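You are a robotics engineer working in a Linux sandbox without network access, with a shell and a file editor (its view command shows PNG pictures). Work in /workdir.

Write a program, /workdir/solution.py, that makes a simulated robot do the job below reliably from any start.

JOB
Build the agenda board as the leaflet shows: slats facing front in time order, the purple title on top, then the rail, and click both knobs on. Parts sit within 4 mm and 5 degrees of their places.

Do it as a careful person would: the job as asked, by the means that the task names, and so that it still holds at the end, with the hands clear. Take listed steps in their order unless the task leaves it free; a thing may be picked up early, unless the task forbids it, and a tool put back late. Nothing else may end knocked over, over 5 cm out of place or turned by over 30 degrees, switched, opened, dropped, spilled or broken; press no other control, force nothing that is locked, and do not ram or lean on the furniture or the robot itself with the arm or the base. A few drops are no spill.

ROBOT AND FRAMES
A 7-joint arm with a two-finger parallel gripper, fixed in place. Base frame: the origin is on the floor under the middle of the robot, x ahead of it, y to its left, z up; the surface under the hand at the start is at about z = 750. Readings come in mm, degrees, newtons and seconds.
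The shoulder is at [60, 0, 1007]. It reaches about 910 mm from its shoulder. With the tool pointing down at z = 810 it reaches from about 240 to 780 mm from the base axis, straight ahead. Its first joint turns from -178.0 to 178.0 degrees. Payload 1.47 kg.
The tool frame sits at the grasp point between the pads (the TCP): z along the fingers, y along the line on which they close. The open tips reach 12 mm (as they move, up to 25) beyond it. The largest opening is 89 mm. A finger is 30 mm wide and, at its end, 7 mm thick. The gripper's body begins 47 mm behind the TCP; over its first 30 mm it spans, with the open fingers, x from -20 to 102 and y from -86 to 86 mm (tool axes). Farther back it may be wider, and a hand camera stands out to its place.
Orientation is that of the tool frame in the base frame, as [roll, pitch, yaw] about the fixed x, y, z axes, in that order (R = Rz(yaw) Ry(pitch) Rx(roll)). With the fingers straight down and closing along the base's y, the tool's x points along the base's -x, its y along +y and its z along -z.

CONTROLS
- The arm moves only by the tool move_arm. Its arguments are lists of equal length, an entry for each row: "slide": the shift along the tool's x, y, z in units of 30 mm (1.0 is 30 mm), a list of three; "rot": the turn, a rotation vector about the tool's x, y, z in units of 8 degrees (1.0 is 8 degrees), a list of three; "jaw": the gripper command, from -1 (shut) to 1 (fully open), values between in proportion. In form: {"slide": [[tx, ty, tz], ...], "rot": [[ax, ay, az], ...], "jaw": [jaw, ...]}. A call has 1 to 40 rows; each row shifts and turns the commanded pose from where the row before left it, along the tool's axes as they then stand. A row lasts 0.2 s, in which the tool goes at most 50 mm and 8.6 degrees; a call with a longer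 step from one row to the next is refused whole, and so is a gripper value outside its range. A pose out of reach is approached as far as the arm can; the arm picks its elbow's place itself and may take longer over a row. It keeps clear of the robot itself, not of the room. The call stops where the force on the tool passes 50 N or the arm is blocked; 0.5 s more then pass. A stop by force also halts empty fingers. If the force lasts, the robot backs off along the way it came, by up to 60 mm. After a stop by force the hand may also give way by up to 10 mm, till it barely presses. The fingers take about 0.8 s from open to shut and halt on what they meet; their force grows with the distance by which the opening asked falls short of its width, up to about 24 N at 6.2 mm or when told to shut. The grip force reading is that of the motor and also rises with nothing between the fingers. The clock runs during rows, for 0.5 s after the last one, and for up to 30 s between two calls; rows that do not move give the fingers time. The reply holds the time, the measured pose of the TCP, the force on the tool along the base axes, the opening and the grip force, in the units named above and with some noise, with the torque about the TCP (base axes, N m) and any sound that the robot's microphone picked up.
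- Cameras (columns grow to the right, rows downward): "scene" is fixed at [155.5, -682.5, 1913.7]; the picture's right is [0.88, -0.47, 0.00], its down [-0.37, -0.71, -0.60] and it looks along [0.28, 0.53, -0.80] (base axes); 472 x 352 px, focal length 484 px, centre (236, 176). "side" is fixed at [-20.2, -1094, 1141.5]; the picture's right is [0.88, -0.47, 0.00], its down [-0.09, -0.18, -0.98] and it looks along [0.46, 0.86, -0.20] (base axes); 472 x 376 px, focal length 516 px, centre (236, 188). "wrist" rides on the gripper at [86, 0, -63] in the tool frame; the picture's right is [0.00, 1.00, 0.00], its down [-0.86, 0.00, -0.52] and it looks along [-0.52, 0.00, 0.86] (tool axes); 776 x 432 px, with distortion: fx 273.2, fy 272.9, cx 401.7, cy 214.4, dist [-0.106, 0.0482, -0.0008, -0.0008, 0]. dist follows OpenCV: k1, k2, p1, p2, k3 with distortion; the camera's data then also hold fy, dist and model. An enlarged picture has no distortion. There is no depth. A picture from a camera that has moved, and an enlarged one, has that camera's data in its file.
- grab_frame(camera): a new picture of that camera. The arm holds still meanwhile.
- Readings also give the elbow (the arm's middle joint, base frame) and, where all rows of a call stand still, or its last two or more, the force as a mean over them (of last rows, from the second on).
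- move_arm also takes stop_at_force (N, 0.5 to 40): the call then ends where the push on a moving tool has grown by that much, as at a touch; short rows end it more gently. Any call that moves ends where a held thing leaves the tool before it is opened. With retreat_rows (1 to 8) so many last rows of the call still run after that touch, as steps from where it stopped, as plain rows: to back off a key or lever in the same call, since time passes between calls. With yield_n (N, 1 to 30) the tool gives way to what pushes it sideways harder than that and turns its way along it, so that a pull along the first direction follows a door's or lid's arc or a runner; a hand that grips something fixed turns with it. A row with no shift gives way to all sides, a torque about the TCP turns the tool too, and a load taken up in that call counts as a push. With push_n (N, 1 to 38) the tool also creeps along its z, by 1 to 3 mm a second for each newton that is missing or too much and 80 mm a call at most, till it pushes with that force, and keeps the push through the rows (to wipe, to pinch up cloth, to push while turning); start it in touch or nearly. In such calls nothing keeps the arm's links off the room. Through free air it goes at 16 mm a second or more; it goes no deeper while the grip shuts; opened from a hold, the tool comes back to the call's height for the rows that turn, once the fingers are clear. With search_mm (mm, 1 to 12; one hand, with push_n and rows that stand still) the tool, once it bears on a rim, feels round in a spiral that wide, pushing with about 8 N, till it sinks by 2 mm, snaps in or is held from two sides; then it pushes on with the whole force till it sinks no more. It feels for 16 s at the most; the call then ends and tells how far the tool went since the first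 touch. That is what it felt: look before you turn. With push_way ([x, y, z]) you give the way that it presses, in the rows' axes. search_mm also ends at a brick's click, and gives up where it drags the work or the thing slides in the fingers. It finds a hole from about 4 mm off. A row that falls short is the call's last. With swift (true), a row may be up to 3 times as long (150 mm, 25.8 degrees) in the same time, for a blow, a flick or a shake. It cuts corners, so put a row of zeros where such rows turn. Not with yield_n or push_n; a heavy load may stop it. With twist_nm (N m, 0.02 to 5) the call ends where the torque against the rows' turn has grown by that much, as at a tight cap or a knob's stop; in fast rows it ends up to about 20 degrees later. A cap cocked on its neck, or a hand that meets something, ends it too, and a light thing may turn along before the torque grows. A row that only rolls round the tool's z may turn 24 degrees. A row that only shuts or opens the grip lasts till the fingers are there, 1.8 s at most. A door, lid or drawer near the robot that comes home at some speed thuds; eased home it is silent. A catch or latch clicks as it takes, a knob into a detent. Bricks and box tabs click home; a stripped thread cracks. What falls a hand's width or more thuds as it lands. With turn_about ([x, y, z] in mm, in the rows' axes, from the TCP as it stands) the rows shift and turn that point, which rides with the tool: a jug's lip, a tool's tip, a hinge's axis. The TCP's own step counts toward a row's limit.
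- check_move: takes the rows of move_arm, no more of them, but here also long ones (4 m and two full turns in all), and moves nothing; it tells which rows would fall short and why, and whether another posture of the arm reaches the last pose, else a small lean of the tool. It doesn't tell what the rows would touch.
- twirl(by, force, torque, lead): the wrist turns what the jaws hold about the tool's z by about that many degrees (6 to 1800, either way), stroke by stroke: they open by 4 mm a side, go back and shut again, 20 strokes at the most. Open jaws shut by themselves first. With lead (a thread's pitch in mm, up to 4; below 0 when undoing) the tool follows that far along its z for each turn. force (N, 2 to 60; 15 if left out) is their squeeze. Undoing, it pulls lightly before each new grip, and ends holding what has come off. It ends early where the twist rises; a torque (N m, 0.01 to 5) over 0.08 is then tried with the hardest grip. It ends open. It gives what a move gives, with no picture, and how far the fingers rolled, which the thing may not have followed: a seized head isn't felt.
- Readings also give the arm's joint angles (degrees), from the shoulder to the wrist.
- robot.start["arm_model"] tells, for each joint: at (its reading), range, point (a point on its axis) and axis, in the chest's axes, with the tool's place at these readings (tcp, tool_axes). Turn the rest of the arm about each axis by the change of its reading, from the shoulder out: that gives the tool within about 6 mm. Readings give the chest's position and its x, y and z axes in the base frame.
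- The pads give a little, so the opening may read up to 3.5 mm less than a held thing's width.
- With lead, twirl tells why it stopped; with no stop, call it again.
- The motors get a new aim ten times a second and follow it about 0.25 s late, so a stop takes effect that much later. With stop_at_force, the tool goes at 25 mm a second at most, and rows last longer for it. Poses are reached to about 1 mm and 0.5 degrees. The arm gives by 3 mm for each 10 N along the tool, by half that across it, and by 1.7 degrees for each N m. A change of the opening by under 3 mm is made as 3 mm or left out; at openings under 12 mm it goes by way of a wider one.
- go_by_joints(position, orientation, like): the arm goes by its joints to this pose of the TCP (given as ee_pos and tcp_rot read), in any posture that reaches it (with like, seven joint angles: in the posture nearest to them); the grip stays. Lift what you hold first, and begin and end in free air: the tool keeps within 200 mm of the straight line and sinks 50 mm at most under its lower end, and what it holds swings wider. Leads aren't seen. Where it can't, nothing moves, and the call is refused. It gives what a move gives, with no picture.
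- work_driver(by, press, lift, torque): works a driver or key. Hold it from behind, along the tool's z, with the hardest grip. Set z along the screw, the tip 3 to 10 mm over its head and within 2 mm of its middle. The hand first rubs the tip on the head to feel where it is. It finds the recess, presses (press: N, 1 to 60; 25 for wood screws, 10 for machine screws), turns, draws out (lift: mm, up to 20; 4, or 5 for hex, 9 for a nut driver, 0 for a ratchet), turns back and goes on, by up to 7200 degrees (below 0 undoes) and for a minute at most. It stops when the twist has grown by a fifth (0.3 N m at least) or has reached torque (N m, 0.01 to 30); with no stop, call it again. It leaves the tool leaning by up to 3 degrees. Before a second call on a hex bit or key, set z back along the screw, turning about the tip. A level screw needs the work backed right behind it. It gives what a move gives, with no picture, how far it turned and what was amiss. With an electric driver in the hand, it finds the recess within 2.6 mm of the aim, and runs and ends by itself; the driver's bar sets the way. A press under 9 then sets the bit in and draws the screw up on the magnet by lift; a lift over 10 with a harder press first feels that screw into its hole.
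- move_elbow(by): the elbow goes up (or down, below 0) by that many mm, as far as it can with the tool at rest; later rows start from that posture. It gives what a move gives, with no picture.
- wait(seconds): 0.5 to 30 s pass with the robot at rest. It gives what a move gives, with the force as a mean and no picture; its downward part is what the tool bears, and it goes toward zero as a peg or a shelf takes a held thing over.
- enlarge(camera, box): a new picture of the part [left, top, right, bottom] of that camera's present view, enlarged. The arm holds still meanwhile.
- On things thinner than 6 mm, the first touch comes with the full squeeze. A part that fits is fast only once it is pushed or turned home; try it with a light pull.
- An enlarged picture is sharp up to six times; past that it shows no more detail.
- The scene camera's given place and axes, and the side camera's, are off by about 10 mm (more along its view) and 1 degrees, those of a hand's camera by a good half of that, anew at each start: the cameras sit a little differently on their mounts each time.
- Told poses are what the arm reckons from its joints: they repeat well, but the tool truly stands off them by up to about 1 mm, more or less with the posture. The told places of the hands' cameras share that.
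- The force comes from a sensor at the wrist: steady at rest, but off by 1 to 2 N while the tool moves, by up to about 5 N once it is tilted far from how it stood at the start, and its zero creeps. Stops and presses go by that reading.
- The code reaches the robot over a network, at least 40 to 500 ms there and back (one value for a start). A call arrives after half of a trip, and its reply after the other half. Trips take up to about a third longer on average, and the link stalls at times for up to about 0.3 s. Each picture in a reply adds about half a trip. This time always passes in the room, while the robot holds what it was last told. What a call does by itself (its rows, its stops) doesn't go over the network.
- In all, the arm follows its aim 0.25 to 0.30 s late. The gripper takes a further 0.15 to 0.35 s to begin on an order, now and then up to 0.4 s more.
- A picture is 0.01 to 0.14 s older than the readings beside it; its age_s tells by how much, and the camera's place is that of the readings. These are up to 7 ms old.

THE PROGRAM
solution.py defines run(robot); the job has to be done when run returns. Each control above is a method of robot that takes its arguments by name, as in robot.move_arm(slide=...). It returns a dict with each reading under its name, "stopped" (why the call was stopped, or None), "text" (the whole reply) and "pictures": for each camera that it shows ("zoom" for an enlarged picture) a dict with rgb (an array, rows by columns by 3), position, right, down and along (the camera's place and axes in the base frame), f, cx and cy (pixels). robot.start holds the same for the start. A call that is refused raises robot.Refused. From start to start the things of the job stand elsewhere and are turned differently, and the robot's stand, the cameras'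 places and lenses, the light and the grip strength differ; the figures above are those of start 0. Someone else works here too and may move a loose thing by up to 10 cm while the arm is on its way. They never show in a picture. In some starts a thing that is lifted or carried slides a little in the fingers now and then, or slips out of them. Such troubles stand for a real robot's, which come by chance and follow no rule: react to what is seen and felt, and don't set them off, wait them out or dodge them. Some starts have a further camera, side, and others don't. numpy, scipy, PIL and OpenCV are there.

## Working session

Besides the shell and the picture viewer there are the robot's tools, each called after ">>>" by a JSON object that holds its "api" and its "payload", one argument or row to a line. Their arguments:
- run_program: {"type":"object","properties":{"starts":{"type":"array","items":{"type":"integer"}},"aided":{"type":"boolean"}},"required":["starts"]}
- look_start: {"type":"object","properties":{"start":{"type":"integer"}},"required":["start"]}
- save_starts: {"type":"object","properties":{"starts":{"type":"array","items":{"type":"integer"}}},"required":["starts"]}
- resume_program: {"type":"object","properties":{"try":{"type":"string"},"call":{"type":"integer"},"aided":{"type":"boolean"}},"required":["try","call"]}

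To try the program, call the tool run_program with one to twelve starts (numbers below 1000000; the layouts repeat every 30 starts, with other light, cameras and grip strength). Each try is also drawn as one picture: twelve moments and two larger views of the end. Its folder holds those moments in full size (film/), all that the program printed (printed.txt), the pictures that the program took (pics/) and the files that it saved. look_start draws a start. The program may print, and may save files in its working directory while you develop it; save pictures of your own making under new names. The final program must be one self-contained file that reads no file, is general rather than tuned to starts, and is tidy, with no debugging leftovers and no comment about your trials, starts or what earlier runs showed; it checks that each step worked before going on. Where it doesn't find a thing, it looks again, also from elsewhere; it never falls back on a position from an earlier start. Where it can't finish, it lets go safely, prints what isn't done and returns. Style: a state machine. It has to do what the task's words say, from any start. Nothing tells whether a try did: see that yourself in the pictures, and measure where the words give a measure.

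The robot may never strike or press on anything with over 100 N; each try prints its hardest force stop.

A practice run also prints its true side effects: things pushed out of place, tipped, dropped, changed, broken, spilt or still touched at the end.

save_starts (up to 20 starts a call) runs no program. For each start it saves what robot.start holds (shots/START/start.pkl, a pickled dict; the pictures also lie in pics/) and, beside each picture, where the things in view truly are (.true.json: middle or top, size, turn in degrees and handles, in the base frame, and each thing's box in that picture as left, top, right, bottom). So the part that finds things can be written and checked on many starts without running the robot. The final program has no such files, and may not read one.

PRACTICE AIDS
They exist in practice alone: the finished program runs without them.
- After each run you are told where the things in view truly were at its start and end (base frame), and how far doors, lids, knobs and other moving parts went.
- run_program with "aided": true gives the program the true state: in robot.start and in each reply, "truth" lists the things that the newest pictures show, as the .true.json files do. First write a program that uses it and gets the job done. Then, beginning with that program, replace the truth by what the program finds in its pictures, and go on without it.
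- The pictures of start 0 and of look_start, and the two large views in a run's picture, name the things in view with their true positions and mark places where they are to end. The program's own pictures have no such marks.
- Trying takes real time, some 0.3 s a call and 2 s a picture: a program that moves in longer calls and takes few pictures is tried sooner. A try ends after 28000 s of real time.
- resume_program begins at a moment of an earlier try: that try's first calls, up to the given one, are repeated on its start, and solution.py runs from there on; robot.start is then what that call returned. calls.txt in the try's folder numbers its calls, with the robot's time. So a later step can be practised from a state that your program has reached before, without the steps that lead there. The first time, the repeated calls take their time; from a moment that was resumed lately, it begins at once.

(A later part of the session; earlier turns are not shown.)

```bash
cd /workdir; cat src/b_vision.py src/f_grasps.py
```

```text
# -------------------------------------------------------------------------------- vision

class Picture:
    """A wrist camera picture. `mount` corrects the told camera pose; `hand` masks the fingers."""

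    def __init__(self, data, mount, hand=()):
        self.rgb = np.ascontiguousarray(data["rgb"])
        self.told = np.eye(4)
        axes = np.column_stack([data["right"], data["down"], data["along"]])
        self.told[:3, :3] = Rotation.from_matrix(axes).as_matrix()
        self.told[:3, 3] = data["position"]
        self.camera = self.told @ mount
        self.focal = np.array([data["f"], data.get("fy", data["f"])])
        self.centre = np.array([data["cx"], data["cy"]]) - 0.5
        self.distortion = data.get("dist")
        self.size = np.array(self.rgb.shape[1::-1])
        self.hand = list(hand)
        self.tones = cv2.GaussianBlur(np.log(self.rgb.astype(np.float32) + 25), (0, 0), 0.8)

    def project(self, points):
        """Pixels of points in the camera's frame; what is out of view lands outside."""
        plane = np.clip(points[..., :2] / np.maximum(points[..., 2:], 1e-3), -3, 3)
        if self.distortion is not None:
            k1, k2, p1, p2 = self.distortion[:4]
            x, y = plane[..., 0], plane[..., 1]
            r2 = x * x + y * y
            gain = 1 + k1 * r2 + k2 * r2 * r2
            plane = np.stack([x * gain + 2 * p1 * x * y + p2 * (r2 + 2 * x * x),
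                              y * gain + 2 * p2 * x * y + p1 * (r2 + 2 * y * y)], axis=-1)
        return plane * self.focal + self.centre

    def inside(self, pixels, border=2.0):
        return ((pixels > border) & (pixels < self.size - 1 - border)).all(axis=-1)

    def covered(self, points, others=()):
        """Which base-frame points are behind the hand or behind other boxes."""
        return behind([*self.hand, *others], self.camera[:3, 3], points)

    def sample(self, image, points, others=()):
        """The image's values at a grid of base-frame points, and where these are in view."""
        pixels = self.project(mapped(inv(self.camera), points)).astype(np.float32)
        seen = self.inside(pixels)
        seen[seen] = ~self.covered(points[seen], others)
        return cv2.remap(image, pixels[..., 0], pixels[..., 1], cv2.INTER_LINEAR), seen


def face_grid(frame, xs, ys, zs):
    """A two-dimensional grid of points on a face; one of the three ranges is a single value."""
    grid = np.stack(np.meshgrid(xs, ys, zs, indexing="ij"), axis=-1).squeeze()
    return mapped(frame, grid)


class Sight:
    """The edges of one shape that one picture should show when the shape is near `frame`."""

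    def __init__(self, picture, shape, frame, others=()):
        self.picture = picture
        shown = shape.showing(mapped(inv(frame), picture.camera[:3, 3]))
        points = mapped(frame, shape.points[shown])
        pixels = picture.project(mapped(inv(picture.camera), points))
        shown[shown] = picture.inside(pixels, 4) & ~picture.covered(points, others)
        self.points, self.tangents = shape.points[shown], shape.tangents[shown]
        ways = np.abs(self.tangents).argmax(axis=1)
        self.weights = 1 / np.sqrt(np.bincount(ways, minlength=3)[ways] + 4)
        size = shape.high - shape.low
        self.lengthwise = size[ways] > 2 * np.median(size)

    def pixels(self, relative):
        """Where the samples fall, the edges' normals there, and the pixels per mm."""
        points = mapped(relative, self.points)
        pixels = self.picture.project(points)
        along = self.picture.project(points + 0.01 * self.tangents @ relative[:3, :3].T) - pixels
        along /= norm(along, axis=1, keepdims=True) + 1e-12
        return pixels, along[:, ::-1] * (1, -1), self.picture.focal[0] / np.median(points[:, 2])

    def edges(self, relative, reach):
        """The picture's best edge within `reach` mm of each sample, and whether there is one."""
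        pixels, normals, scale = self.pixels(relative)
        reach = np.clip(reach * scale, 2.5, 30)
        steps = np.arange(-reach - 1, reach + 1.01, 0.5)
        along = normals[:, ::-1] * (1, -1)
        grid = (pixels[:, None, None] + steps[:, None, None] * normals[:, None, None]
                + np.arange(-2, 3)[:, None] * along[:, None, None])
        profile = np.stack([map_coordinates(self.picture.tones[..., channel],
                                            [grid[..., 1], grid[..., 0]], order=1, mode="nearest")
                            for channel in range(3)], axis=-1).mean(axis=2)
        slope = norm(profile[:, 2:] - profile[:, :-2], axis=-1)
        before, peak, after, steps = slope[:, :-2], slope[:, 1:-1], slope[:, 2:], steps[2:-2]
        merit = ((peak >= before) & (peak >= after)) * np.sqrt(peak) * np.exp(-(steps / reach) ** 2)
        best = np.arange(len(merit)), merit.argmax(axis=1)
        bend = np.minimum(before[best] - 2 * peak[best] + after[best], -1e-9)
        offsets = steps[best[1]] + np.clip(0.25 * (before[best] - after[best]) / bend, -0.5, 0.5)
        clear = (merit[best] > 0) & (peak[best] > 0.025)
        return pixels + offsets[:, None] * normals, normals, clear, scale

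    def hits(self, relative):
        """Which samples lie on an edge of the picture."""
        found, normals, clear, scale = self.edges(relative, 1.2)
        misses = np.abs(((self.pixels(relative)[0] - found) * normals).sum(axis=1))
        return clear & (misses < max(1.2, 0.4 * scale))

    def contrast(self, relative, look):
        """How much the image `look` differs between the two sides of the edges."""
        if len(self.points) < 12:
            return 0.0
        pixels, normals, scale = self.pixels(relative)
        first, second = [map_coordinates(look, (pixels + side * scale * normals).T[::-1], order=1)
                         for side in (2, -2)]
        return np.abs(first - second).mean()

    def scores(self, relatives, step, tones):
        """How well each of many poses puts the samples on edges of `tones`, to `step` mm."""
        _, normals, scale = self.pixels(relatives[len(relatives) // 2])
        blur = max(1.0, 0.45 * step * scale)
        soft = cv2.GaussianBlur(tones, (0, 0), blur).reshape(*tones.shape[:2], -1)
        dy, dx = np.gradient(soft * blur, axis=(0, 1))
        tensor = np.stack([dx * dx, 2 * dx * dy, dy * dy], axis=-1).sum(axis=2)
        keep = np.linspace(0, len(normals) - 1, min(160, len(normals))).astype(int)
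        nx, ny = normals[keep].T
        across, lengthwise = np.c_[nx * nx, nx * ny, ny * ny], np.c_[ny * ny, -nx * ny, nx * nx]
        scores = []
        for batch in np.array_split(relatives, len(relatives) // 2000 + 1):
            points = self.points[keep] @ batch[:, :3, :3].transpose(0, 2, 1) + batch[:, None, :3, 3]
            pixels = self.picture.project(points)
            column, row = np.clip(np.rint(pixels), 0, self.picture.size - 1).astype(int).T
            local = tensor[row.T, column.T]
            strength = np.sqrt(np.maximum((local * (across - 2 * lengthwise)).sum(axis=-1), 0))
            scores.append(np.average(self.picture.inside(pixels) * strength / (strength + 0.04),
                                     axis=1, weights=self.weights[keep]))
        return np.concatenate(scores)


def support_of(sights, relatives):
    """From 0 to 1: how well the pictures confirm both the long edges and the ends."""
    if not sights:
        return 0.0
    hits = np.concatenate([sight.hits(relative) for sight, relative in zip(sights, relatives)])
    lengthwise = np.concatenate([sight.lengthwise for sight in sights])
    sides, ends = [hits[group].mean() if group.sum() > 4 else hits.mean()
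                   for group in (lengthwise, ~lengthwise)]
    return np.sqrt(sides * (0.1 + 0.9 * ends))


def refine(sights, relatives, sigma, start=None, reaches=(2.5, 1.5, 1.0, 0.6, 0.4)):
    """Robust least squares: the parameters for which `relatives(parameters)`, the poses of
    the sights' shapes in their cameras, fit the pictures. `sigma` is their prior spread."""
    sigma = np.maximum(sigma, 1e-6)
    values = np.zeros(len(sigma)) if start is None else np.array(start, float)
    free = np.flatnonzero(sigma > 1e-5)
    for reach in reaches:
        found = [sight.edges(relative, reach) for sight, relative in zip(sights, relatives(values))]

        def misses(trial):
            return np.concatenate([
                ((sight.picture.project(mapped(relative, sight.points)) - pixels) * normals)
                .sum(axis=1)[clear]
                for sight, relative, (pixels, normals, clear, _)
                in zip(sights, relatives(trial), found)])

        slack = np.concatenate([np.full(clear.sum(), max(0.6, 0.3 * reach * scale))
                                for _, _, clear, scale in found])
        now = misses(values)
        slopes = np.column_stack([(misses(values + 0.01 * np.eye(len(values))[k]) - now) / 0.01
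                                  for k in free])
        for _ in range(4):
            weights = 0.5 / (1 + (now / slack) ** 2) ** 2
            normal = slopes.T @ (slopes * weights[:, None]) + np.diag(sigma[free] ** -2)
            values[free] -= np.linalg.solve(
                normal, slopes.T @ (weights * now) + values[free] / sigma[free] ** 2)
            now = misses(values)
    return values


def likely_changes(sights, pivot, lever, span, tones, count):
    """Searches a grid of changes of pose for the best few that are far apart. Yields each with
    the grid's step; where the span is small, no change at all comes first."""
    squares = mapped(lever, sights[0].points) ** 2
    radii = np.sqrt(np.percentile(squares.sum(axis=1, keepdims=True) - squares, 80, axis=0))
    travel = np.array(span) * np.r_[1, 1, 1, np.radians(radii)]
    step = 1.2
    if travel.max() < 7:
        yield np.zeros(6), step
    while np.prod(2 * np.ceil(travel / step) + 1) > 16000:
        step *= 1.1
    changes = np.array(list(itertools.product(*[
        np.linspace(-reach, reach, 2 * int(np.ceil(way / step)) + 1)
        for reach, way in zip(span, travel)])))
    trials = np.tile(np.eye(4), (len(changes), 1, 1))
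    trials[:, :3, :3] = Rotation.from_rotvec(changes[:, 3:], degrees=True).as_matrix()
    trials[:, :3, 3] = changes[:, :3]
    scores = sum(sight.scores(inv(sight.picture.camera) @ pivot @ trials @ lever, step,
                              tones(sight.picture)) for sight in sights)
    for _ in range(count):
        if scores.max() >= 0:
            best = changes[scores.argmax()]
            scores[np.abs((changes - best) * travel / np.maximum(span, 1e-9)).max(axis=1) < 2.5 * step] = -1
            yield best, step


def locate(pictures, shape, guess, span, sigma, others=(), pivot=None, tones=None):
    """The shape's pose near `guess`, and the share of its edges that the pictures confirm.

    Both `span` (how far to search) and `sigma` (how freely to fit) give three shifts and three
    turns in the axes of `pivot`, by default the shape's own at its middle. `tones` may turn a
    picture into an image in which only this shape stands out."""
    if pivot is None:
        pivot = guess @ pose(shape.middle)
    lever = inv(pivot) @ guess

    def sights_at(frame):
        sights = [Sight(picture, shape, frame, others) for picture in pictures]
        return [sight for sight in sights if len(sight.points) >= 12]

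    def relatives(change):
        return [inv(sight.picture.camera) @ pivot @ nudge(change) @ lever for sight in sights]

    best, sights = (guess, 0.0), sights_at(guess)
    for values, step in sights and likely_changes(
            sights, pivot, lever, span, tones or (lambda picture: picture.tones), 1 if tones else 3):
        for reaches in ((1.5 * step, step, 1.0), (1.0, 0.6, 0.4)):
            sights = sights_at(pivot @ nudge(values) @ lever)
            if sights:
                values = refine(sights, relatives, sigma, values, reaches)
        support = support_of(sights, relatives(values))
        if support > best[1] + 0.03:
            best = pivot @ nudge(values) @ lever, support
        if support > 0.92:
            break
    return best


def calibrate(pictures, sightings, others):
    """From the plinth's poses as fitted in each picture: the correction of the camera's mount
    under which all pictures show one plinth, the pose of that, and its support."""
    plinth = mean_level(sightings)
    sigma = np.array([6, 6, 6, 1, 1, 1, 8, 8, 0.4, 0.01, 0.01, 3] + [0.25] * (3 * len(pictures)))

    def relatives(values):
        return [inv(picture.told @ nudge(values[:6])) @ pose(shift) @ plinth @ nudge(values[6:12])
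                for picture, shift in zip(pictures, values[12:].reshape(-1, 3))]

    def corners(poses):
        return np.ravel([picture.project(mapped(relative, PLINTH.corners))
                         for picture, relative in zip(pictures, poses)])

    seen = corners([inv(picture.camera) @ at for picture, at in zip(pictures, sightings)])
    values = least_squares(lambda trial: np.r_[corners(relatives(trial)) - seen, trial / sigma],
                           np.zeros(len(sigma)), loss="soft_l1", x_scale=sigma).x
    for reaches in ((4, 3, 2), (1.5, 1.0, 0.6, 0.6)):
        sights = [Sight(picture, PLINTH, picture.camera @ relative, others)
                  for picture, relative in zip(pictures, relatives(values))]
        values = refine(sights, relatives, sigma, values, reaches)
    return nudge(values[:6]), plinth @ nudge(values[6:12]), support_of(sights, relatives(values))


def print_marks(picture, frame, half_length, half_depth, heights):
    """How much each spot on the front face of the thing at `frame` stands out, and which show."""
    facing = unit(mapped(inv(frame), picture.camera[:3, 3]) + (0, half_depth, 0))[1] < -0.12
    grid = face_grid(frame, np.arange(-half_length, half_length, 0.4), [-half_depth],
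                     np.arange(*heights, 0.4))
    tones, seen = picture.sample(picture.tones, grid)
    return norm(tones - cv2.blur(tones, (1, 25)), axis=-1), seen & facing


def print_contrast(picture, *face):
    """How strongly a front face is lettered; 0 if it doesn't show."""
    marks, seen = print_marks(picture, *face)
    return np.percentile(marks[seen], 90) if seen.any() else 0.0


def print_pattern(picture, at):
    """How the print is spread along the front of a slat at that pose, as a unit vector."""
    marks, seen = print_marks(picture, at, 85, SLAT.high[1], (10, 18))
    pattern = gaussian_filter1d((marks * seen).mean(axis=1), 4)
    return unit(pattern - pattern.mean())


def lettering(pictures, at):
    """From 1 if the front of a slat at that pose shows print to -1 if it is blank; 0 if unseen."""
    contrast = max(print_contrast(picture, at, 70, SLAT.high[1], (6, 18)) for picture in pictures)
    return np.tanh((contrast - 0.08) / 0.02) if contrast else 0.0


# -------------------------------------------------------------------------------- grasps

REGRASP_COST = 5.0


@dataclass(eq=False)
class Grasp:
    frame: np.ndarray       # the tool's pose in the part's frame
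    stance: np.ndarray      # the part's pose in which the grasp comes from above
    onto: np.ndarray        # the stance into which the part can be turned in this grasp
    tilt: float             # the tool's tilt from straight down in that stance
    width: float            # the part's width between the fingers
    opening: float          # the opening with which the fingers come and go
    hover: float            # the rise of the tool at which the fingers are clear of the part
    cost: float
    feel: float = 0.0       # how much deeper the fingers go unless they touch the ground
    lean: float = 0.0       # the angle by which the closing fingers tip the part in its holder

    def tipped(self, at):
        """The pose that the part at `at` takes when the fingers have closed on it."""
        return at @ pose((0, 0, SLOT_DEPTH), (self.lean, 0, 0)) @ level(z=-SLOT_DEPTH)

    def misfit(self, at):
        """A cost for how far the part at `at` is from the stance that the grasp is meant for."""
        upright = 1.0 if on_its_side(at @ self.frame) else (at @ inv(self.stance))[2, 2]
        return 10 * (1 - upright) if upright > 0.7 else np.inf


def lowest_tip(tool):
    """The lowest corner of the shut fingertips."""
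    return min(mapped(tool, [(-15, 0, FINGER_REACH), (15, 0, FINGER_REACH)]), key=lambda tip: tip[2])


def grasp(shape, heading, tilt, offset, lowest, width, play, cost, stance=UPRIGHT, onto=UPRIGHT, **details):
    """A grasp `offset` mm toward the camera, with the fingers' lowest corner at height `lowest`
    and an opening that is by `play` wider than the part."""
    tool = aimed(offset * toward(heading), heading, tilt)
    frame = inv(stance) @ raised(tool, lowest - lowest_tip(tool)[2])
    hover = shape.heights(stance)[1] - lowest + 9
    return Grasp(frame, stance, onto, tilt, width, width + play, hover, cost, **details)


def slat_grasps(styles):
    """Grasps from either end. A slat has play in its slot, so a far one can be taken leaning."""
    return [grasp(SLAT, heading, tilt, offset, 3 + abs(lean) / 4, 5, 13 + abs(lean) / 4,
                  cost + (lean / 6) ** 2, lean=lean)
            for heading in (0, 180) for tilt, offset, cost in styles
            for lean in (0, 4, -4, 8, -8, 12, -12, 16, -16, 19, -19)]


def fallen_slat_grasps():
    """Grasps in which a slat is laid on the posts' tops, where the fingers get at its faces."""
    by_edges = [grasp(SLAT, heading, tilt, offset, 4, 24, play, 2 * REGRASP_COST + cost + abs(offset) / 30,
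                      stance, feel=8)
                for stance in FLAT_SLATS for heading in (0, 180) for offset in (0, 45, -45)
                for tilt, play, cost in ((0, 12, 0.5), (15, 12, 0), (30, 12, 1), (15, 7, 1))]
    return by_edges + [grasp(SLAT, heading, tilt, 8, 3, 5, 13, 2 * REGRASP_COST, UPENDED_SLAT)
                       for heading in (0, 180) for tilt in (10, 20, 35)]


def shifting_grasps(shape, stance, width, cost, headings=(0, 180)):
    """Grasps that only serve to lay a fallen part down in a better place."""
    return [grasp(shape, heading, tilt, 0, 2, width, 14, cost + tilt / 30, stance, stance)
            for heading in headings for tilt in (5, 20, 35)]


def fallen_post_grasps():
    """Grasps in which a lying post is stood up, or else laid down the better way round."""
    for stance, width in zip(LYING_POSTS, (18, 24, 18, 24)):
        for tilt, cost in ((-15, 0), (0, 0.5), (-30, 1)):
            yield grasp(POST, 0, tilt, -8, 1.5, width, 14, REGRASP_COST + cost, stance)
        yield from shifting_grasps(POST, stance, width, 2 * REGRASP_COST)


def turning_grasps(stance, onto, cost):
    """Grasps that turn a knob from one stance onto another, just clear of the table in both."""
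    turn = turn_of(stance @ inv(onto))[1]
    for (heading, sense), tilt in itertools.product(((0, 1), (180, -1)), range(-35, 66, 10)):
        if -35 <= tilt + sense * turn <= 65:
            yield min((grasp(KNOB, heading, tilt, offset, 2, 24.5, 14, cost, stance, onto)
                       for offset in range(-30, 31)),
                      key=lambda grip: abs(lowest_tip(onto @ grip.frame)[2] - 3))


def fallen_knob_grasps():
    """A knob on its head is first laid on its side, and stood up from there."""
    return [*turning_grasps(LYING_KNOB, UPRIGHT, REGRASP_COST),
            *shifting_grasps(KNOB, LYING_KNOB, 25, 2 * REGRASP_COST),
            *shifting_grasps(KNOB, LYING_KNOB, KNOB_HEIGHT, 2 * REGRASP_COST + 2, (90, 270)),
            *turning_grasps(TIPPED_KNOB, LYING_KNOB, 3 * REGRASP_COST),
            *turning_grasps(UPENDED_KNOB, LYING_KNOB, 3 * REGRASP_COST),
            *shifting_grasps(KNOB, UPENDED_KNOB, 25, 4 * REGRASP_COST)]


@dataclass(eq=False)
class Kind:
    shape: Shape
    grasps: list            # the grasps in which the part can be put into its place
    fetching: list          # those that only serve to bring it to where it is grasped anew
    stances: list           # how it may lie after a fall, each with the span to be searched
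    symmetries: tuple       # the turns about its upright axis under which it stays the same
    lift: float             # the rise that takes it clear of where it lay
    peek: tuple             # the shift (toward the camera, across, up) that bares its place
    play: tuple             # how far it may move between the pads: forward, down and tipping
    doubt: tuple            # how far a lead may be off: along, across and in its turn
    proof: float            # the support with which a picture has to confirm it


POSTS = Kind(
    POST,
    grasps=[grasp(POST, heading, tilt, 0, POST_HEIGHT - 38, width, 16, cost)
            for heading, width in ((0, 18), (90, 24), (180, 18), (270, 24))
            for tilt, cost in ((0, 0.5), (10, 0), (20, 0), (28, 0.5), (35, 1.5))],
    fetching=list(fallen_post_grasps()),
    stances=[*[(level(yaw=yaw), (30, 30, 6, 0, 0, 45)) for yaw in (0, 90, 180, 270)],
             *[(level(yaw=yaw) @ stance, (40, 18, 14, 12, 10, 7))
               for stance in LYING_POSTS for yaw in (0, 180)]],
    symmetries=(0,), lift=39, peek=(-40, 0, 16), play=(10, 22, 12), doubt=(30, 30, 24), proof=0.62)
SLATS = Kind(
    SLAT,
    grasps=slat_grasps([(20, 8, 0), (25, 18, 1), (16, 2, 1.5)]),
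    fetching=slat_grasps([(8, 0, 0.5), (30, 0, 0.3), (40, 0, 0.8), (30, -40, 1.2)]) + fallen_slat_grasps(),
    stances=[(SLAT.stance(rolled(angle)), (35, 22, 19, 22, 9, 7)) for angle in (0, 45, 90, 135)],
    symmetries=(0,), lift=34, peek=(0, 0, 0), play=(0, 22, 0), doubt=(50, 15, 7), proof=0.45)
RAILS = Kind(
    RAIL,
    grasps=[*[grasp(RAIL, 0, tilt, offset, -10, 22, 18, cost)
              for tilt, offset, cost in ((20, 30, 0), (30, 30, 1), (10, 42, 2))],
            *[grasp(RAIL, 0, tilt, offset, 3, 22, 14, cost, feel=5)
              for tilt, offset, cost in ((30, 12, 8), (20, 26, 8.5))]],
    fetching=[],
    stances=[(RAIL.stance(rolled(angle)), (30, 20, 15, 10, 7, 7)) for angle in (0, 90)],
    symmetries=(0, 180), lift=32, peek=(0, 28, 0), play=(10, 14, 12), doubt=(25, 20, 7), proof=0.45)
KNOBS = Kind(
    KNOB,
    grasps=[grasp(KNOB, 0, tilt, 0, 2.5, 25, 17, cost)
            for tilt, cost in ((10, 0.5), (20, 0), (30, 1), (38, 3))],
    fetching=[*[grasp(KNOB, 0, tilt, -tilt / 4, 10, 25, 8, 0) for tilt in (0, 15, 30, 45, 55)],
              *fallen_knob_grasps()],
    stances=[*[(stance, (22, 22, 2, 0, 0, 0)) for stance in (UPRIGHT, UPENDED_KNOB)],
             *[(level(yaw=yaw) @ stance, (22, 22, 2, 0, 0, 20))
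               for stance in (LYING_KNOB, TIPPED_KNOB) for yaw in range(0, 360, 40)]],
    symmetries=tuple(range(0, 360, 15)), lift=45, peek=(-28, 0, 0), play=(0, 14, 0), doubt=(22, 22, 0),
    proof=0.55)
KINDS = {"post": POSTS, "rail": RAILS, "knob": KNOBS, **dict.fromkeys(SLAT_HUES, SLATS)}


def strain(tools, opening, obstacles, clutter=NOTHING):
    """A cost for tool poses near the arm's limits or near obstacles; infinite if impossible.
    Clutter is known only roughly, so it rules nothing out."""
    spare = spare_reach(tools)
    if spare < 0 or tools[0, 2, 2] > 0.1:
        return np.inf
    body = body_boxes(tools, finger_boxes(opening))
    gap = gaps(body, obstacles).min()
    if gap < 2.5:
        return np.inf
    outstretched = max(0.0, tools[0, :3, 2] @ toward(azimuth(tools[0, :3, 3])) - 0.75)
    squeeze = 12 - gaps(body, clutter, 12.0).min()
    return 30 / (spare + 6) + 20 * outstretched + 8 / gap + squeeze * (0.1 + 0.04 * squeeze)


def easiest(kind, grip, at, rise, obstacles, clutter=NOTHING, failures=NOTHING):
    """Of the poses that are the same to the part as `at`, the one at which the arm has the least
    strain in that grasp, from there to `rise` away; and that strain. Tool poses near those of
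    earlier failures count as strained."""
    def cost(frame):
        misfit, tool = grip.misfit(frame), frame @ grip.frame
        if misfit == np.inf:
            return misfit
        distances = np.linspace(0, max(rise, grip.hover), 2 + int(rise / 50))
        way = np.array([withdrawn(tool, distance) for distance in distances])
        return (misfit + strain(way, grip.opening, obstacles, clutter)
                + sum(8 * np.exp(-sum(difference(tool, failure)) / 30) for failure in failures))

    poses = [at @ level(yaw=turn) for turn in kind.symmetries]
    costs = [cost(frame) for frame in poses]
    return poses[np.argmin(costs)], min(costs)
```

```bash
cd /workdir; ls runs/027_start119 | head -30; cat runs/027_start119/log.txt | head -60; sed -n 1,40p runs/027_start119/calls.txt | cut -c1-250
```

```text
L001_PLINTH.jpg
L001_PLINTH.pkl
L002_PLINTH.jpg
L002_PLINTH.pkl
L003_PLINTH.jpg
L003_PLINTH.pkl
L004_PLINTH.jpg
L004_PLINTH.pkl
L005_POST.jpg
L005_POST.pkl
L006_POST.jpg
L006_POST.pkl
L007_POST.jpg
L007_POST.pkl
L008_POST.jpg
L008_POST.pkl
L009_POST.jpg
L009_POST.pkl
L010_POST.jpg
L010_POST.pkl
L011_POST.jpg
L011_POST.pkl
L012_POST.jpg
L012_POST.pkl
L013_POST.jpg
L013_POST.pkl
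L014_POST.jpg
L014_POST.pkl
L015_POST.jpg
L015_POST.pkl
== SURVEY post call 0 real 0
   #1 1.8 move6  [391.0, -34.3, 1163.5] [179.6, 0.1, 179.9] F[0.0, 0.1, -0.4] w88.7 j[69, -44, -42, 106, -29, 107, -153] e[31, -177, 1245]  
   #2 5.3 go_b0  [430.6, -189.2, 1162.9] [-180.0, -28.9, -27.0] F[0.6, -0.4, -0.5] w88.7 j[-67, -39, 27, 125, 26, 63, -20] e[25, 144, 1265]  
  route [array([ 431., -190., 1163.])] 0.0s
   #3 6.1 move1  [430.5, -189.0, 1162.8] [179.9, -28.9, -26.9] F[0.5, -0.4, -0.5] w88.7 j[-67, -39, 27, 125, 26, 63, -20] e[25, 144, 1265]  
   ?? text out of reach, approached as far as the arm can: row 1
   #4 7.4 move0  [430.6, -189.9, 1162.8] [-180.0, -28.9, -26.9] F[0.2, -0.6, -0.1] w88.7 j[-36, -33, 6, 126, 6, 59, -5] e[-31, 73, 1281]  
   #5 grab_frame  (432, 776, 3) f273.2
  route [array([ 432.,  263., 1164.])] 0.0s
   #6 11.3 move12  [432.0, 262.6, 1163.7] [180.0, -28.0, 35.1] F[0.1, -0.3, -0.5] w88.7 j[0, -28, 27, 119, 19, 60, -14] e[-39, 24, 1287]  
   #7 grab_frame  (432, 776, 3) f273.2
== STUDY post call 7 real 9
  spot dark (517,21,86) (511,-87,86) (522,129,86) (701,-592,93) (807,-5,86) 0.9s
  route [array([ 641.,  -50., 1082.])] 0.0s
   #8 15.3 move10  [640.6, -50.8, 1081.7] [-179.9, 0.0, 40.6] F[0.2, -0.1, -0.3] w88.7 j[-11, 23, 9, 68, -3, 89, -44] e[222, -24, 1255]  
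   #9 enlarge [170, 21, 424, 254] (436, 776, 3) f484.1
  L001_PLINTH sup 1.00 d [-1.13 -1.16 -6.16] r [-0.8   0.15  1.05] at [518.01  19.54 743.84] r[-0.8   0.15 86.64] 0.5s
  route [array([ 522.,  197., 1042.])] 0.0s
   #10 20.7 move20  [521.7, 196.0, 1042.1] [179.9, -38.4, -79.8] F[0.0, -0.4, -0.4] w88.7 j[16, 18, 28, 88, -40, 99, 126] e[184, 62, 1270]  
   #11 enlarge [340, 36, 502, 274] (436, 776, 3) f480.1
  L002_PLINTH sup 0.99 d [ 1.01  0.33 -7.22] r [ 0.1  -0.29 -0.15] at [517.71  20.68 742.78] r[ 0.1  -0.29 86.49] 0.6s
  route [array([ 316.,   47., 1041.])] 0.0s
   #12 24.2 move7  [316.4, 47.5, 1042.6] [179.6, -39.7, -33.2] F[0.3, -0.5, -0.3] w88.7 j[26, -66, 11, 161, -28, 69, 72] e[-165, -100, 1174]  
   #13 enlarge [223, 61, 458, 246] (436, 776, 3) f611.0
  L003_PLINTH sup 0.99 d [ 2.39 -1.31 -4.92] r [ 0.1  -0.22  0.06] at [519.28  22.49 745.08] r[ 0.1  -0.22 86.62] 0.6s
  route [array([ 506., -156., 1042.])] 0.0s
   #14 29.2 move15  [505.3, -156.8, 1041.3] [180.0, -38.5, 83.9] F[-0.1, -0.1, -0.5] w88.7 j[86, -76, -70, 95, -36, 96, -70] e[90, -283, 1094]  
   #15 31.1 move0  [505.3, -156.5, 1041.8] [-179.8, -38.8, 83.9] F[-0.5, 0.4, -0.2] w88.7 j[97, -17, -125, 96, 22, 89, -115] e[117, -110, 1278]  
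   #16 enlarge [336, 36, 467, 267] (436, 776, 3) f497.2
  L004_PLINTH sup 0.99 d [-0.83 -1.69 -5.65] r [-0.42  0.07 -0.38] at [520.11  19.94 744.35] r[-0.43  0.07 86.21] 0.5s
  calib [ 2.43 -6.47 -6.89] [-0.5  -0.09 -1.67] [519.36  21.81 750.03] r[-0.   -0.   88.07] 0.8
  print 0.035
  print 0.0
  print 0.0
  print 0.0
  print 0.0
  print 0.0
  print 0.283
  print 0.0
  spot wood (719,-192,125) (447,362,104) (690,-158,135) (470,288,115) (741,-231,115) 0.6s
  spot metal (507,-275,81) (494,-377,83) (796,287,88) (528,-176,79) (628,-559,0) 3.9s
  spot black (676,-463,0) (583,-265,0) (586,-334,0) (469,-106,0) (748,-457,0) 1.2s
  spot blue (556,349,103) (572,268,100) (544,442,95) (337,485,0) (587,189,100) 5.5s
  spot teal (655,372,103) (674,293,103) (635,454,109) (674,206,92) (601,536,115) 4.4s
  spot green (490,328,103) (472,406,103) (506,247,100) (520,167,100) (447,484,109) 6.2s
  spot yellow (590,351,103) (606,268,100) (568,433,106) (609,186,92) (572,518,92) 6.3s
  spot orange (461,313,97) (471,233,97) (453,398,89) (613,344,103) (472,148,89) 6.9s
  spot red (621,361,103) (604,440,106) (639,282,103) (575,-515,57) (619,-447,57) 8.1s
  spot purple (521,341,103) (539,262,103) (503,420,103) (554,183,100) (484,499,103) 8.4s
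== FIND post call 16 real 79
  route [array([ 450.,   50., 1150.])] 0.1s
   #17 50.0 move13  [449.1, 49.6, 1149.7] [179.9, -20.1, -0.2] F[0.0, -0.2, -0.7] w88.7 j[98, 65, -139, 117, 55, 99, -38] e[61, 252, 1165]  
   ?? text out of reach, approached as far as the arm can: row 1
   #18 51.0 move0  [449.4, 50.1, 1149.9] [-179.9, -20.0, -0.1] F[0.3, 0.1, -0.2] w88.7 j[107, 58, -138, 118, 48, 92, -33] e[28, 229, 1194]  
   #19 54.5 go_b0  [449.8, 49.7, 1149.9] [180.0, -19.9, -0.2] F[0.1, 0.2, -0.4] w88.7 j[8, -31, 1, 122, -3, 69, 10] e[-45, -14, 1285]  
  route [array([ 627., -181., 1034.])] 0.1s
   #20 56.7 move8  [625.8, -182.2, 1035.3] [-179.8, -34.4, -17.8] F[0.9, 0.0, -0.2] w88.7 j[-2, 1, -16, 119, 1, 26, -1] e[114, -16, 1299]  
   #21 enlarge [333, 58, 467, 210] (436, 776, 3) f755.4
  L005_POST sup 0.78 d [-7.62 11.98  0.24] r [ 0.1   0.07 -6.14] at [ 730.98 -229.89  756.24] r[  0.1    0.08 118.87] 4.4s
  L006_POST sup 0.52 d [-7.68 11.91  0.28] r [ 0.1   0.06 -6.68] at [ 731.06 -229.89  756.28] r[ -0.1   -0.07 -61.68] 4.7s
1 1.8 s move_arm
2 5.3 s go_by_joints
3 6.1 s move_arm
4 7.4 s move_elbow
5 7.5 s grab_frame
6 11.3 s move_arm
7 11.4 s grab_frame
8 15.3 s move_arm
9 15.4 s enlarge
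10 20.7 s move_arm
11 20.8 s enlarge
12 24.2 s move_arm
13 24.2 s enlarge
14 29.2 s move_arm
15 31.1 s move_elbow
16 31.2 s enlarge
17 50.0 s move_arm
18 51.0 s move_elbow
19 54.5 s go_by_joints
20 56.7 s move_arm
21 56.8 s enlarge
22 59.7 s move_arm
23 59.8 s enlarge
24 63.2 s move_arm
25 65.4 s move_arm
26 65.5 s enlarge
27 67.6 s move_arm
28 69.6 s move_arm
29 69.7 s enlarge
30 72.4 s move_arm
31 72.5 s enlarge
32 75.6 s move_arm
33 77.8 s move_arm
34 77.8 s enlarge
35 81.6 s move_arm
36 82.8 s move_arm
37 85.0 s move_arm
38 85.1 s enlarge
39 85.2 s enlarge
40 88.0 s move_arm
```

```bash
cd /workdir; cat dev/wrap.py; cat src/d_motion.py
```

```text
# ======================= dev instrumentation =======================
import pickle as _pk, time as _time, traceback as _tb
np.set_printoptions(precision=2, suppress=True, linewidth=200)
_LOG = open('log.txt', 'w', buffering=1)
_N = dict(call=0, loc=0, pic=0, t=0.0, t0=_time.time())
def log(*a): print(*a, file=_LOG)
def _fmt(T): return f'{T[:3,3]} r{Rotation.from_matrix(T[:3,:3]).as_euler("xyz",degrees=True)}'
_SH = {id(v): k for k, v in globals().items() if isinstance(v, Shape)}
def overlay(pic, shape, frames, others=()):
    im = pic.rgb[:, :, ::-1].copy()
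    for fr, col in frames:
        s = Sight(pic, shape, fr, others)
        for u, v in pic.project(mapped(inv(pic.camera) @ fr, s.points)) if len(s.points) else ():
            cv2.circle(im, (int(u * 16), int(v * 16)), 14, col, -1, cv2.LINE_AA, 4)
    return im
def _dump(pic):
    d = dict(pic.__dict__); d.pop('tones'); d['rgb'] = cv2.imencode('.png', pic.rgb)[1]; return d
_locate = locate
def locate(pictures, shape, guess, span, sigma, others=(), pivot=None, tones=None):
    t = _time.time(); at, sup = _locate(pictures, shape, guess, span, sigma, others, pivot, tones)
    _N['loc'] += 1; n = f"L{_N['loc']:03d}_{_SH.get(id(shape))}"
    P = pivot if pivot is not None else guess @ pose(shape.middle); d = inv(P) @ at @ inv(guess) @ P
    log(f'  {n} sup {sup:.2f} d {d[:3,3]} r {turn_of(d)} at {_fmt(at)} {_time.time()-t:.1f}s')
    cv2.imwrite(n + '.jpg', overlay(pictures[0], shape, [(guess, (0, 0, 255)), (at, (0, 255, 0))], others))
    _pk.dump(dict(pics=[_dump(p) for p in pictures], shape=_SH.get(id(shape)), guess=guess, span=span, sigma=sigma, others=others, pivot=pivot,
                  tones=tones is not None, name=_B.step.name if _B.step else None, white=_B.plan_view.colour, at=at, sup=sup), open(n + '.pkl', 'wb'))
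    return at, sup
_calibrate = calibrate
def calibrate(*a):
    r = _calibrate(*a); log('  calib', r[0][:3, 3], turn_of(r[0]), _fmt(r[1]), round(r[2], 2)); return r
_con = Sight.contrast
def _con2(*a):
    r = _con(*a); log('  contrast', round(float(r), 2)); return r
Sight.contrast = _con2
_pc = print_contrast
def print_contrast(*a):
    r = _pc(*a); log('  print', round(float(r), 3)); return r
_spot = Survey.spot
def _spot2(self, *a, **k):
    t = _time.time(); r = _spot(self, *a, **k); log('  spot', a[0], ' '.join(f'({p[0,3]:.0f},{p[1,3]:.0f},{bearing(p[:3,0]):.0f})' for p in r[:5]), f'{_time.time()-t:.1f}s'); return r
Survey.spot = _spot2
_route = plan_route
def plan_route(*a, **k):
    t = _time.time(); r = _route(*a, **k)
    log('  route', None if r is None else [l[-1][:3, 3].round() for l in r], f'{_time.time()-t:.1f}s'); return r
class _Proxy:
    def __init__(s, r): s._r = r; s.start = r.start; s.Refused = r.Refused
    def __getattr__(s, n):
        f = getattr(s._r, n)
        def g(**k):
            r = f(**k); _N['call'] += 1
            for ln in r['text'].split('\n'):
                if 'leant' in ln or 'out of reach' in ln: log('   ?? text', ln[:150])
            if 'ee_pos' in r:
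                _N['t'] = r['time']
                log(f"   #{_N['call']} {r['time']} {n[:4]}{len(k.get('slide',()))} {k.get('stop_at_force','')} {r['ee_pos']} {r['tcp_rot']} F{r['contact_force']} w{r['width']} j{[round(j) for j in r['joint angles']]} e{[round(j) for j in r['elbow']]} {r.get('heard','')} {(r['stopped'] or '')[:70]}")
            else:
                p = list(r['pictures'].values())[0]; log(f"   #{_N['call']} {n} {k.get('box','')} {p['rgb'].shape} f{p['f']}")
            for t in (r.get('truth') or ()) if _N.get('truth', 1) else ():
                key = (t['name'], tuple(t['centre']), t.get('yaw'), t.get('tilt'))
                if key not in _SEEN and any(w in t['name'] for w in ('slat', 'post', 'rail', 'knob', 'plinth')): _SEEN.add(key); log('     truth', *key)
            return r
        return g
_SEEN = set()
for _s in State:
    if hasattr(Builder, _s.name.lower()):
        def _w(f, nm):
            def g(self):
                log(f"== {nm} {self.step.name if self.step else ''} call {_N['call']} real {_time.time()-_N['t0']:.0f}")
                try: r = f(self)
                except Trouble as e: log('!! TROUBLE', nm, e); raise
                if nm == 'SURVEY': _pk.dump([_dump(p) for p in self.plan_view.pictures], open(f'survey{self.surveys}.pkl', 'wb'))
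                if nm == 'STUDY': _pk.dump((self.arm.mount, self.plinth, self.plan_view.colour), open('study.pkl', 'wb'))
                if nm == 'PLAN' and self.move: log('  grasp', _fmt(self.move.grasp.frame), 'lean', self.move.grasp.lean, 'direct', self.move.direct)
                return r
            return g
        setattr(Builder, _s.name.lower(), _w(getattr(Builder, _s.name.lower()), _s.name))
def run(robot):
    global _B
    _B = Builder(_Proxy(robot))
    try: _B.run()
    except Exception: log(_tb.format_exc()); print(_tb.format_exc()[-600:])
    log('END real', round(_time.time() - _N['t0']), 'sim', _N['t'])


# --------------------------------------------------------------------------------- reach

SHOULDER = np.array([60.0, 0.0, 1007.0])
UPPER_ARM, FOREARM, ELBOW_OFFSET, WRIST_OFFSET, HAND_LENGTH = 297.6, 351.1, 77.5, 76.0, 247.0
LEAST_STRETCH, MOST_STRETCH, MOST_ROLL, NEAREST_EYE = 190.0, 641.0, 163.0, 280.0
FULL_OPENING, FINGER_REACH = 89.0, 25.0
DOWN = rolled(180)
HAND_BODY = np.array([box((-30, 30), (-52, 52), (-100, -47)), box((-38, 38), (-52, 52), (-154, -100)),
                      box((-56, -33), (-17, 17), (-122, -84)), box((-38, 38), (-38, 38), (-200, -154)),
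                      pose((92.7, 0, -74), (0, -31, 0)) @ box((-14, 14), (-22, 22), (-14, 14)),
                      pose((65, 0, -105), (0, -42, 0)) @ box((-36, 36), (-15, 15), (-7, 7))])


def finger_boxes(opening):
    """The fingers and their links in the tool frame; the tips draw back as they open."""
    half = opening / 2
    tip = FINGER_REACH - 13 * (opening / FULL_OPENING) ** 2
    sections = [((half, half + 9), (tip - 12, tip)), ((half, half + 13), (tip - 40, tip - 12)),
                ((0.6 * half + 4, half + 28), (-36, tip - 40)), ((8, 0.7 * half + 55), (-57, -32))]
    return np.array([box((-15, 15), side * np.array(ys), zs) for ys, zs in sections for side in (1, -1)])


def aimed(position, heading, tilt):
    """The tool pointing down with its camera toward `heading`, then tilted that way."""
    return level(*position, heading) @ DOWN @ pitched(tilt)


def heading_of(tool):
    return bearing((tool[0, 0] - tool[1, 1], tool[1, 0] + tool[0, 1]))


def on_its_side(tool):
    """Whether one finger is above the other."""
    return abs(tool[2, 1]) > 0.7


def withdrawn(tool, distance):
    """The tool drawn off a part: upward, unless a finger is under the part."""
    return tool @ level(z=-1.3 * distance) if on_its_side(tool) else raised(tool, distance)


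def azimuth(point):
    return bearing(point - SHOULDER)


def stretch(tools):
    """The least distance from shoulder to wrist with which the tool poses are reached."""
    axis = tools[..., :3, 2]
    back = SHOULDER - tools[..., :3, 3] + HAND_LENGTH * axis
    return norm(back - WRIST_OFFSET * across(back, axis), axis=-1)


def posture(tools):
    """With the elbow up: the wrist, the elbow, the way from the tool's axis to the wrist, and the
    way from there along the forearm."""
    axis = tools[..., :3, 2]
    top = tools[..., :3, 3] - HAND_LENGTH * axis
    forearm_end = SHOULDER
    for _ in range(3):
        offset = across(forearm_end - top, axis)
        wrist = top + WRIST_OFFSET * offset
        line, length = unit(wrist - SHOULDER), norm(wrist - SHOULDER, axis=-1, keepdims=True)
        foot = np.clip((length + (UPPER_ARM ** 2 - FOREARM ** 2) / length) / 2, -UPPER_ARM, UPPER_ARM)
        elbow = SHOULDER + foot * line + np.sqrt(UPPER_ARM ** 2 - foot ** 2) * across(UP, line)
        forearm_end = elbow + ELBOW_OFFSET * across(elbow - SHOULDER + UP, unit(wrist - elbow))
    return wrist, elbow, offset, unit(forearm_end - wrist)


def wrist_roll(tools):
    """The last joint's angle, which is zero with the camera facing away from the robot."""
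    offset = posture(tools)[2]
    return np.degrees(np.arctan2((offset * tools[..., :3, 1]).sum(axis=-1),
                                 -(offset * tools[..., :3, 0]).sum(axis=-1)))


def spare_reach(tools):
    """How far the poses are from the arm's limits: mm of stretch or degrees of roll."""
    span = stretch(tools)
    return min(MOST_STRETCH - span.max(), span.min() - LEAST_STRETCH,
               MOST_ROLL - np.abs(wrist_roll(tools)).max())


def within_reach(tools):
    """The poses, drawn toward or away from the robot as far as the arm's stretch needs."""
    tools = tools.copy()
    for _ in range(6):
        span = stretch(tools)[..., None]
        outward = across(tools[..., :3, 3] - SHOULDER, UP)
        tools[..., :3, 3] += outward * (np.clip(span, LEAST_STRETCH, MOST_STRETCH) - span)
    return tools


def link_boxes(start, end, upward, width, height, overhang):
    along = unit(end - start)
    upward = across(upward, along)
    length = norm(end - start, axis=-1, keepdims=True) / 2 + overhang
    boxes = np.tile(np.eye(4), (len(along), 1, 1))
    boxes[:, :3] = np.stack([along * length, np.cross(upward, along) * width, upward * height,
                             (start + end) / 2], axis=-1)
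    return boxes


def arm_boxes(tools):
    """For each tool pose the boxes of the links. The forearm swings out to one side of the wrist."""
    wrist, elbow, offset, forearm = posture(tools)
    side = np.cross(offset, tools[:, :3, 2])
    bulge = wrist + 50 * side
    return np.stack([link_boxes(wrist - WRIST_OFFSET * offset, wrist, tools[:, :3, 2], 55, 47, 40),
                     link_boxes(bulge, bulge + 105 * forearm, np.cross(side, forearm), 60, 48, 42),
                     link_boxes(wrist, elbow, UP, 58, 48, 0),
                     link_boxes(elbow, SHOULDER, UP, 65, 55, 0)], axis=1)


def body_boxes(tools, carried):
    """For each tool pose the boxes of arm and hand; `carried` adds boxes in the tool frame."""
    return np.concatenate([tools[:, None] @ np.concatenate([HAND_BODY, carried]), arm_boxes(tools)], axis=1)


def line_between(start, goal, step, turn_step, unwind=False):
    """Poses after `start` up to `goal`. With `unwind` the tool turns about the vertical the
    way round that keeps the last joint off its stop, else the short way."""
    turn = 0.0
    if unwind:
        wanted = azimuth(goal[:3, 3]) - azimuth(start[:3, 3]) - wrist_roll(goal) + wrist_roll(start)
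        turn = wanted + wrapped(heading_of(goal) - heading_of(start) - wanted)
    lean = turn_of(inv(start) @ level(yaw=-turn) @ goal)
    way = goal[:3, 3] - start[:3, 3]
    count = int(max(norm(way) / step, (abs(turn) + norm(lean)) / turn_step)) + 1
    shares = np.arange(1, count + 1)[:, None] / count
    poses = np.tile(np.eye(4), (count, 1, 1))
    poses[:, :3, :3] = (Rotation.from_rotvec(shares * turn * UP, degrees=True).as_matrix()
                        @ start[:3, :3] @ Rotation.from_rotvec(shares * lean, degrees=True).as_matrix())
    poses[:, :3, 3] = start[:3, 3] + shares * way
    return poses


def plan_route(start, goal, carried, obstacles, margin=18.0):
    """The shortest route by up to two waypoints that keeps clear of the obstacles, as legs of
    poses; None if there is none. Near a tight end, that end's own gap is enough. No detour
    leads toward the back of the table, where the leaflet stands."""
    ends = np.array([start, goal])
    end_gaps = gaps(body_boxes(ends, carried), obstacles)

    def leg(first, last):
        poses = within_reach(line_between(first, last, 20.0, 4.0, unwind=True))
        poses[-1] = last
        away = norm(poses[:, None, :3, 3] - ends[:, :3, 3], axis=-1)
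        needed = np.minimum(margin, (end_gaps - 1 + 0.1 * away).min(axis=1))
        return poses if (gaps(body_boxes(poses, carried), obstacles) >= needed).all() else None

    shifts = np.array([(0, 0, height) + side * toward(90 + angle) for height in (0, 50, 110, 220)
                       for side, count in ((0, 1), (70, 5), (170, 5))
                       for angle in np.arange(count) * 45.0])
    options = [np.array([end, *within_reach(np.array([pose(shift) @ end for shift in shifts[1:]]))])
               for end in ends]
    leaving = functools.cache(lambda k: leg(start, options[0][k]))
    arriving = functools.cache(lambda k: leg(options[1][k], goal))
    detours = norm(shifts * (1.5, 1.5, 1), axis=1)
    lengths = (detours[:, None] + detours
               + norm(options[0][:, None, :3, 3] - options[1][:, :3, 3], axis=-1))
    tried = 0
    for out, back in zip(*np.unravel_index(np.argsort(lengths, axis=None), lengths.shape)):
        if (out and leaving(out) is None) or (back and arriving(back) is None):
            continue
        middle = leg(options[0][out], options[1][back])
        if middle is not None:
            return [leaving(out)] * bool(out) + [middle] + [arriving(back)] * bool(back)
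        tried += 1
        if tried > 1500:
            break
    return None
```

```bash
cd /workdir/dev; cat rp.py; cat ed.py; ls ../runs/027_start119 | grep -v '^L[0-9]' ; grep -i -m6 plinth ../runs/027_start119/printed.txt | cut -c1-250; grep -h calib ../runs/02[0-7]*/log.txt | cut -c1-150 | tail -70
```

```text
from core import *
import pickle,glob,time
np.set_printoptions(precision=2,suppress=True,linewidth=200)
def undump(d,mount=None):
    p=Picture.__new__(Picture); p.__dict__.update(d); p.rgb=cv2.imdecode(d['rgb'],1)
    p.tones=cv2.GaussianBlur(np.log(p.rgb.astype(np.float32)+25),(0,0),0.8)
    if mount is not None: p.camera=p.told@mount
    return p
def load(run,n,mount=None):
    d=pickle.load(open(glob.glob(f'/workdir/runs/{run:03d}_*/L{n:03d}_*.pkl')[0],'rb')); d['pics']=[undump(p,mount) for p in d['pics']]; return d
def fmt(T): return f'{T[:3,3]} r{Rotation.from_matrix(T[:3,:3]).as_euler("xyz",degrees=True)}'
def overlay(pic, shape, frames, others=()):
    im = pic.rgb[:, :, ::-1].copy()
    for fr, col in frames:
        s = Sight(pic, shape, fr, others)
        for u, v in pic.project(mapped(inv(pic.camera) @ fr, s.points)) if len(s.points) else ():
            cv2.circle(im, (int(u * 16), int(v * 16)), 14, col, -1, cv2.LINE_AA, 4)
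    return im
def sub(f,a,b,n=1):
    f='/workdir/'+(f if '/' in f else 'src/'+{'a':'a_geometry','b':'b_vision','c':'c_survey','d':'d_motion','e':'e_arm','f':'f_grasps','g':'g_builder'}[f]+'.py')
    s=open(f).read(); assert a in s,(f,a); open(f,'w').write(s.replace(a,b) if n==0 else s.replace(a,b,n))
calls.txt
film
film.png
log.txt
pics
printed.txt
solution.py
study.pkl
survey1.pkl
  calib [-1.96  3.1   5.53] [-0.11 -0.06  0.24] [580.17  24.95 750.  ] r[-0.   -0.   -0.93] 0.99
  calib [-4.04  0.78 -3.62] [ 0.23 -0.15  0.17] [584.11  53.37 750.06] r[  0.    -0.   146.38] 0.98
  calib [  4.94  -5.11 -10.24] [ 0.41  0.35 -0.42] [507.68 231.95 749.98] r[ 0.    0.   61.17] 1.0
  calib [-3.8   0.58 -4.63] [-0.03  0.03 -0.56] [475.02  38.2  749.97] r[-0.    0.    5.17] 0.99
  calib [  5.15  -0.18 -11.79] [ 0.45  0.01 -0.12] [480.5    0.28 749.98] r[0.   0.   4.35] 0.97
  calib [1.61 3.6  1.96] [-0.28 -0.02 -0.13] [502.6  157.08 750.03] r[-0.    0.    7.95] 0.97
  calib [-3.38  4.74  1.63] [-0.79 -0.11  0.45] [616.79 261.07 750.13] r[ -0.    -0.   168.01] 0.99
  calib [-4.62  2.91  0.16] [-0.28 -0.09 -0.04] [544.39  35.59 750.02] r[ -0.    -0.   174.65] 0.95
  calib [ 2.06 -3.53 -3.9 ] [ 0.09 -0.23 -0.14] [619.28  56.09 750.08] r[0.   0.   0.66] 0.95
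  calib [-3.57  4.11 -8.06] [ 0.04 -0.24 -0.76] [676.85 112.05 749.95] r[  0.    -0.   164.96] 0.98
  calib [ 3.41  3.07 -5.14] [0.2  0.01 0.27] [519.44 153.73 749.96] r[ -0.    -0.   171.79] 0.97
  calib [2.65 0.99 6.89] [-0.16 -0.14  0.81] [544.81 135.89 750.36] r[  0.     0.   146.63] 0.97
  calib [ 4.72  0.13 -4.2 ] [-0.14  0.43 -0.11] [498.93 105.62 749.91] r[  0.     0.   172.53] 0.96
  calib [ 2.5  -6.14  2.63] [-0.49 -0.42  0.34] [555.79 263.71 750.1 ] r[  0.     0.   157.71] 1.0
  calib [-0.15 -4.58  6.24] [ 0.64 -0.48 -0.05] [565.16 147.63 749.98] r[ 0.    0.   58.79] 0.97
  calib [-6.   -8.55 -4.46] [ 0.21 -0.18  0.05] [615.51 168.25 749.9 ] r[ -0.     0.   173.35] 0.99
  calib [ 8.89 10.46 -3.08] [-0.27 -0.42 -0.2 ] [527.62 185.06 749.82] r[  0.    -0.   175.36] 0.98
  calib [-0.57  3.15  7.02] [ 0.16 -0.04  0.34] [579.98  24.57 749.97] r[-0.   -0.   -0.98] 0.99
  calib [-1.17  0.27 -8.38] [-0.22  0.07 -0.1 ] [636.55 167.07 749.27] r[ -0.     0.   141.39] 0.96
  calib [-3.03 -7.72  8.39] [-0.42 -0.73  0.18] [586.58 166.38 749.94] r[  0.    -0.   171.49] 0.98
  calib [-6.18 -8.47 -4.46] [ 0.24 -0.15 -0.01] [615.47 168.32 749.87] r[ -0.     0.   173.42] 1.0
  calib [ -8.27  -0.38 -10.74] [-0.14 -0.97  0.33] [422.81  34.2  749.97] r[-0.   -0.   19.12] 0.96
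  calib [ 4.08  3.8  -0.6 ] [ 0.08  0.35 -0.01] [567.6  171.5  750.01] r[0.   0.   2.63] 0.99
  calib [  4.84  -5.47 -10.19] [ 0.36  0.34 -0.41] [507.68 232.02 749.97] r[ 0.    0.   61.16] 1.0
  calib [-3.53  4.52  1.61] [-0.81 -0.08  0.36] [616.67 261.27 750.03] r[ -0.   -0.  168.1] 0.99
  calib [ 2.19 -3.51 -3.87] [ 0.1  -0.25 -0.18] [619.25  56.18 750.04] r[ 0.  -0.   0.7] 0.95
  calib [-3.24 -2.11  2.67] [-0.1   0.08  0.31] [442.1   35.46 750.  ] r[-0.   -0.   72.39] 0.98
  calib [ 1.79 -1.25 -3.28] [ 0.04 -0.17  0.37] [475.61 178.18 749.63] r[  0.    -0.   152.33] 0.97
  calib [ 0.57  1.09 -3.22] [-0.09 -0.87 -0.57] [565.32  76.76 750.18] r[  0.    -0.   150.85] 0.98
  calib [-4.24 -4.34 -2.08] [-0.34  0.18 -0.13] [555.2   61.07 750.06] r[ -0.     0.   171.64] 1.0
  calib [-1.55 -2.91 -5.88] [ 0.4  -0.46 -0.34] [576.74 -16.77 749.95] r[-0.   -0.   11.24] 0.99
  calib [ 2.43 -6.47 -6.89] [-0.5  -0.09 -1.67] [519.36  21.81 750.03] r[-0.   -0.   88.07] 0.8
  calib [ -3.99  -5.72 -11.79] [-0.54 -0.4   0.27] [498.64 105.37 750.05] r[  0.    -0.   172.37] 0.97
  calib [-0.82  5.47 -2.93] [-0.01  0.14  0.31] [520.69 137.01 750.  ] r[ 0.    0.   17.53] 1.0
```

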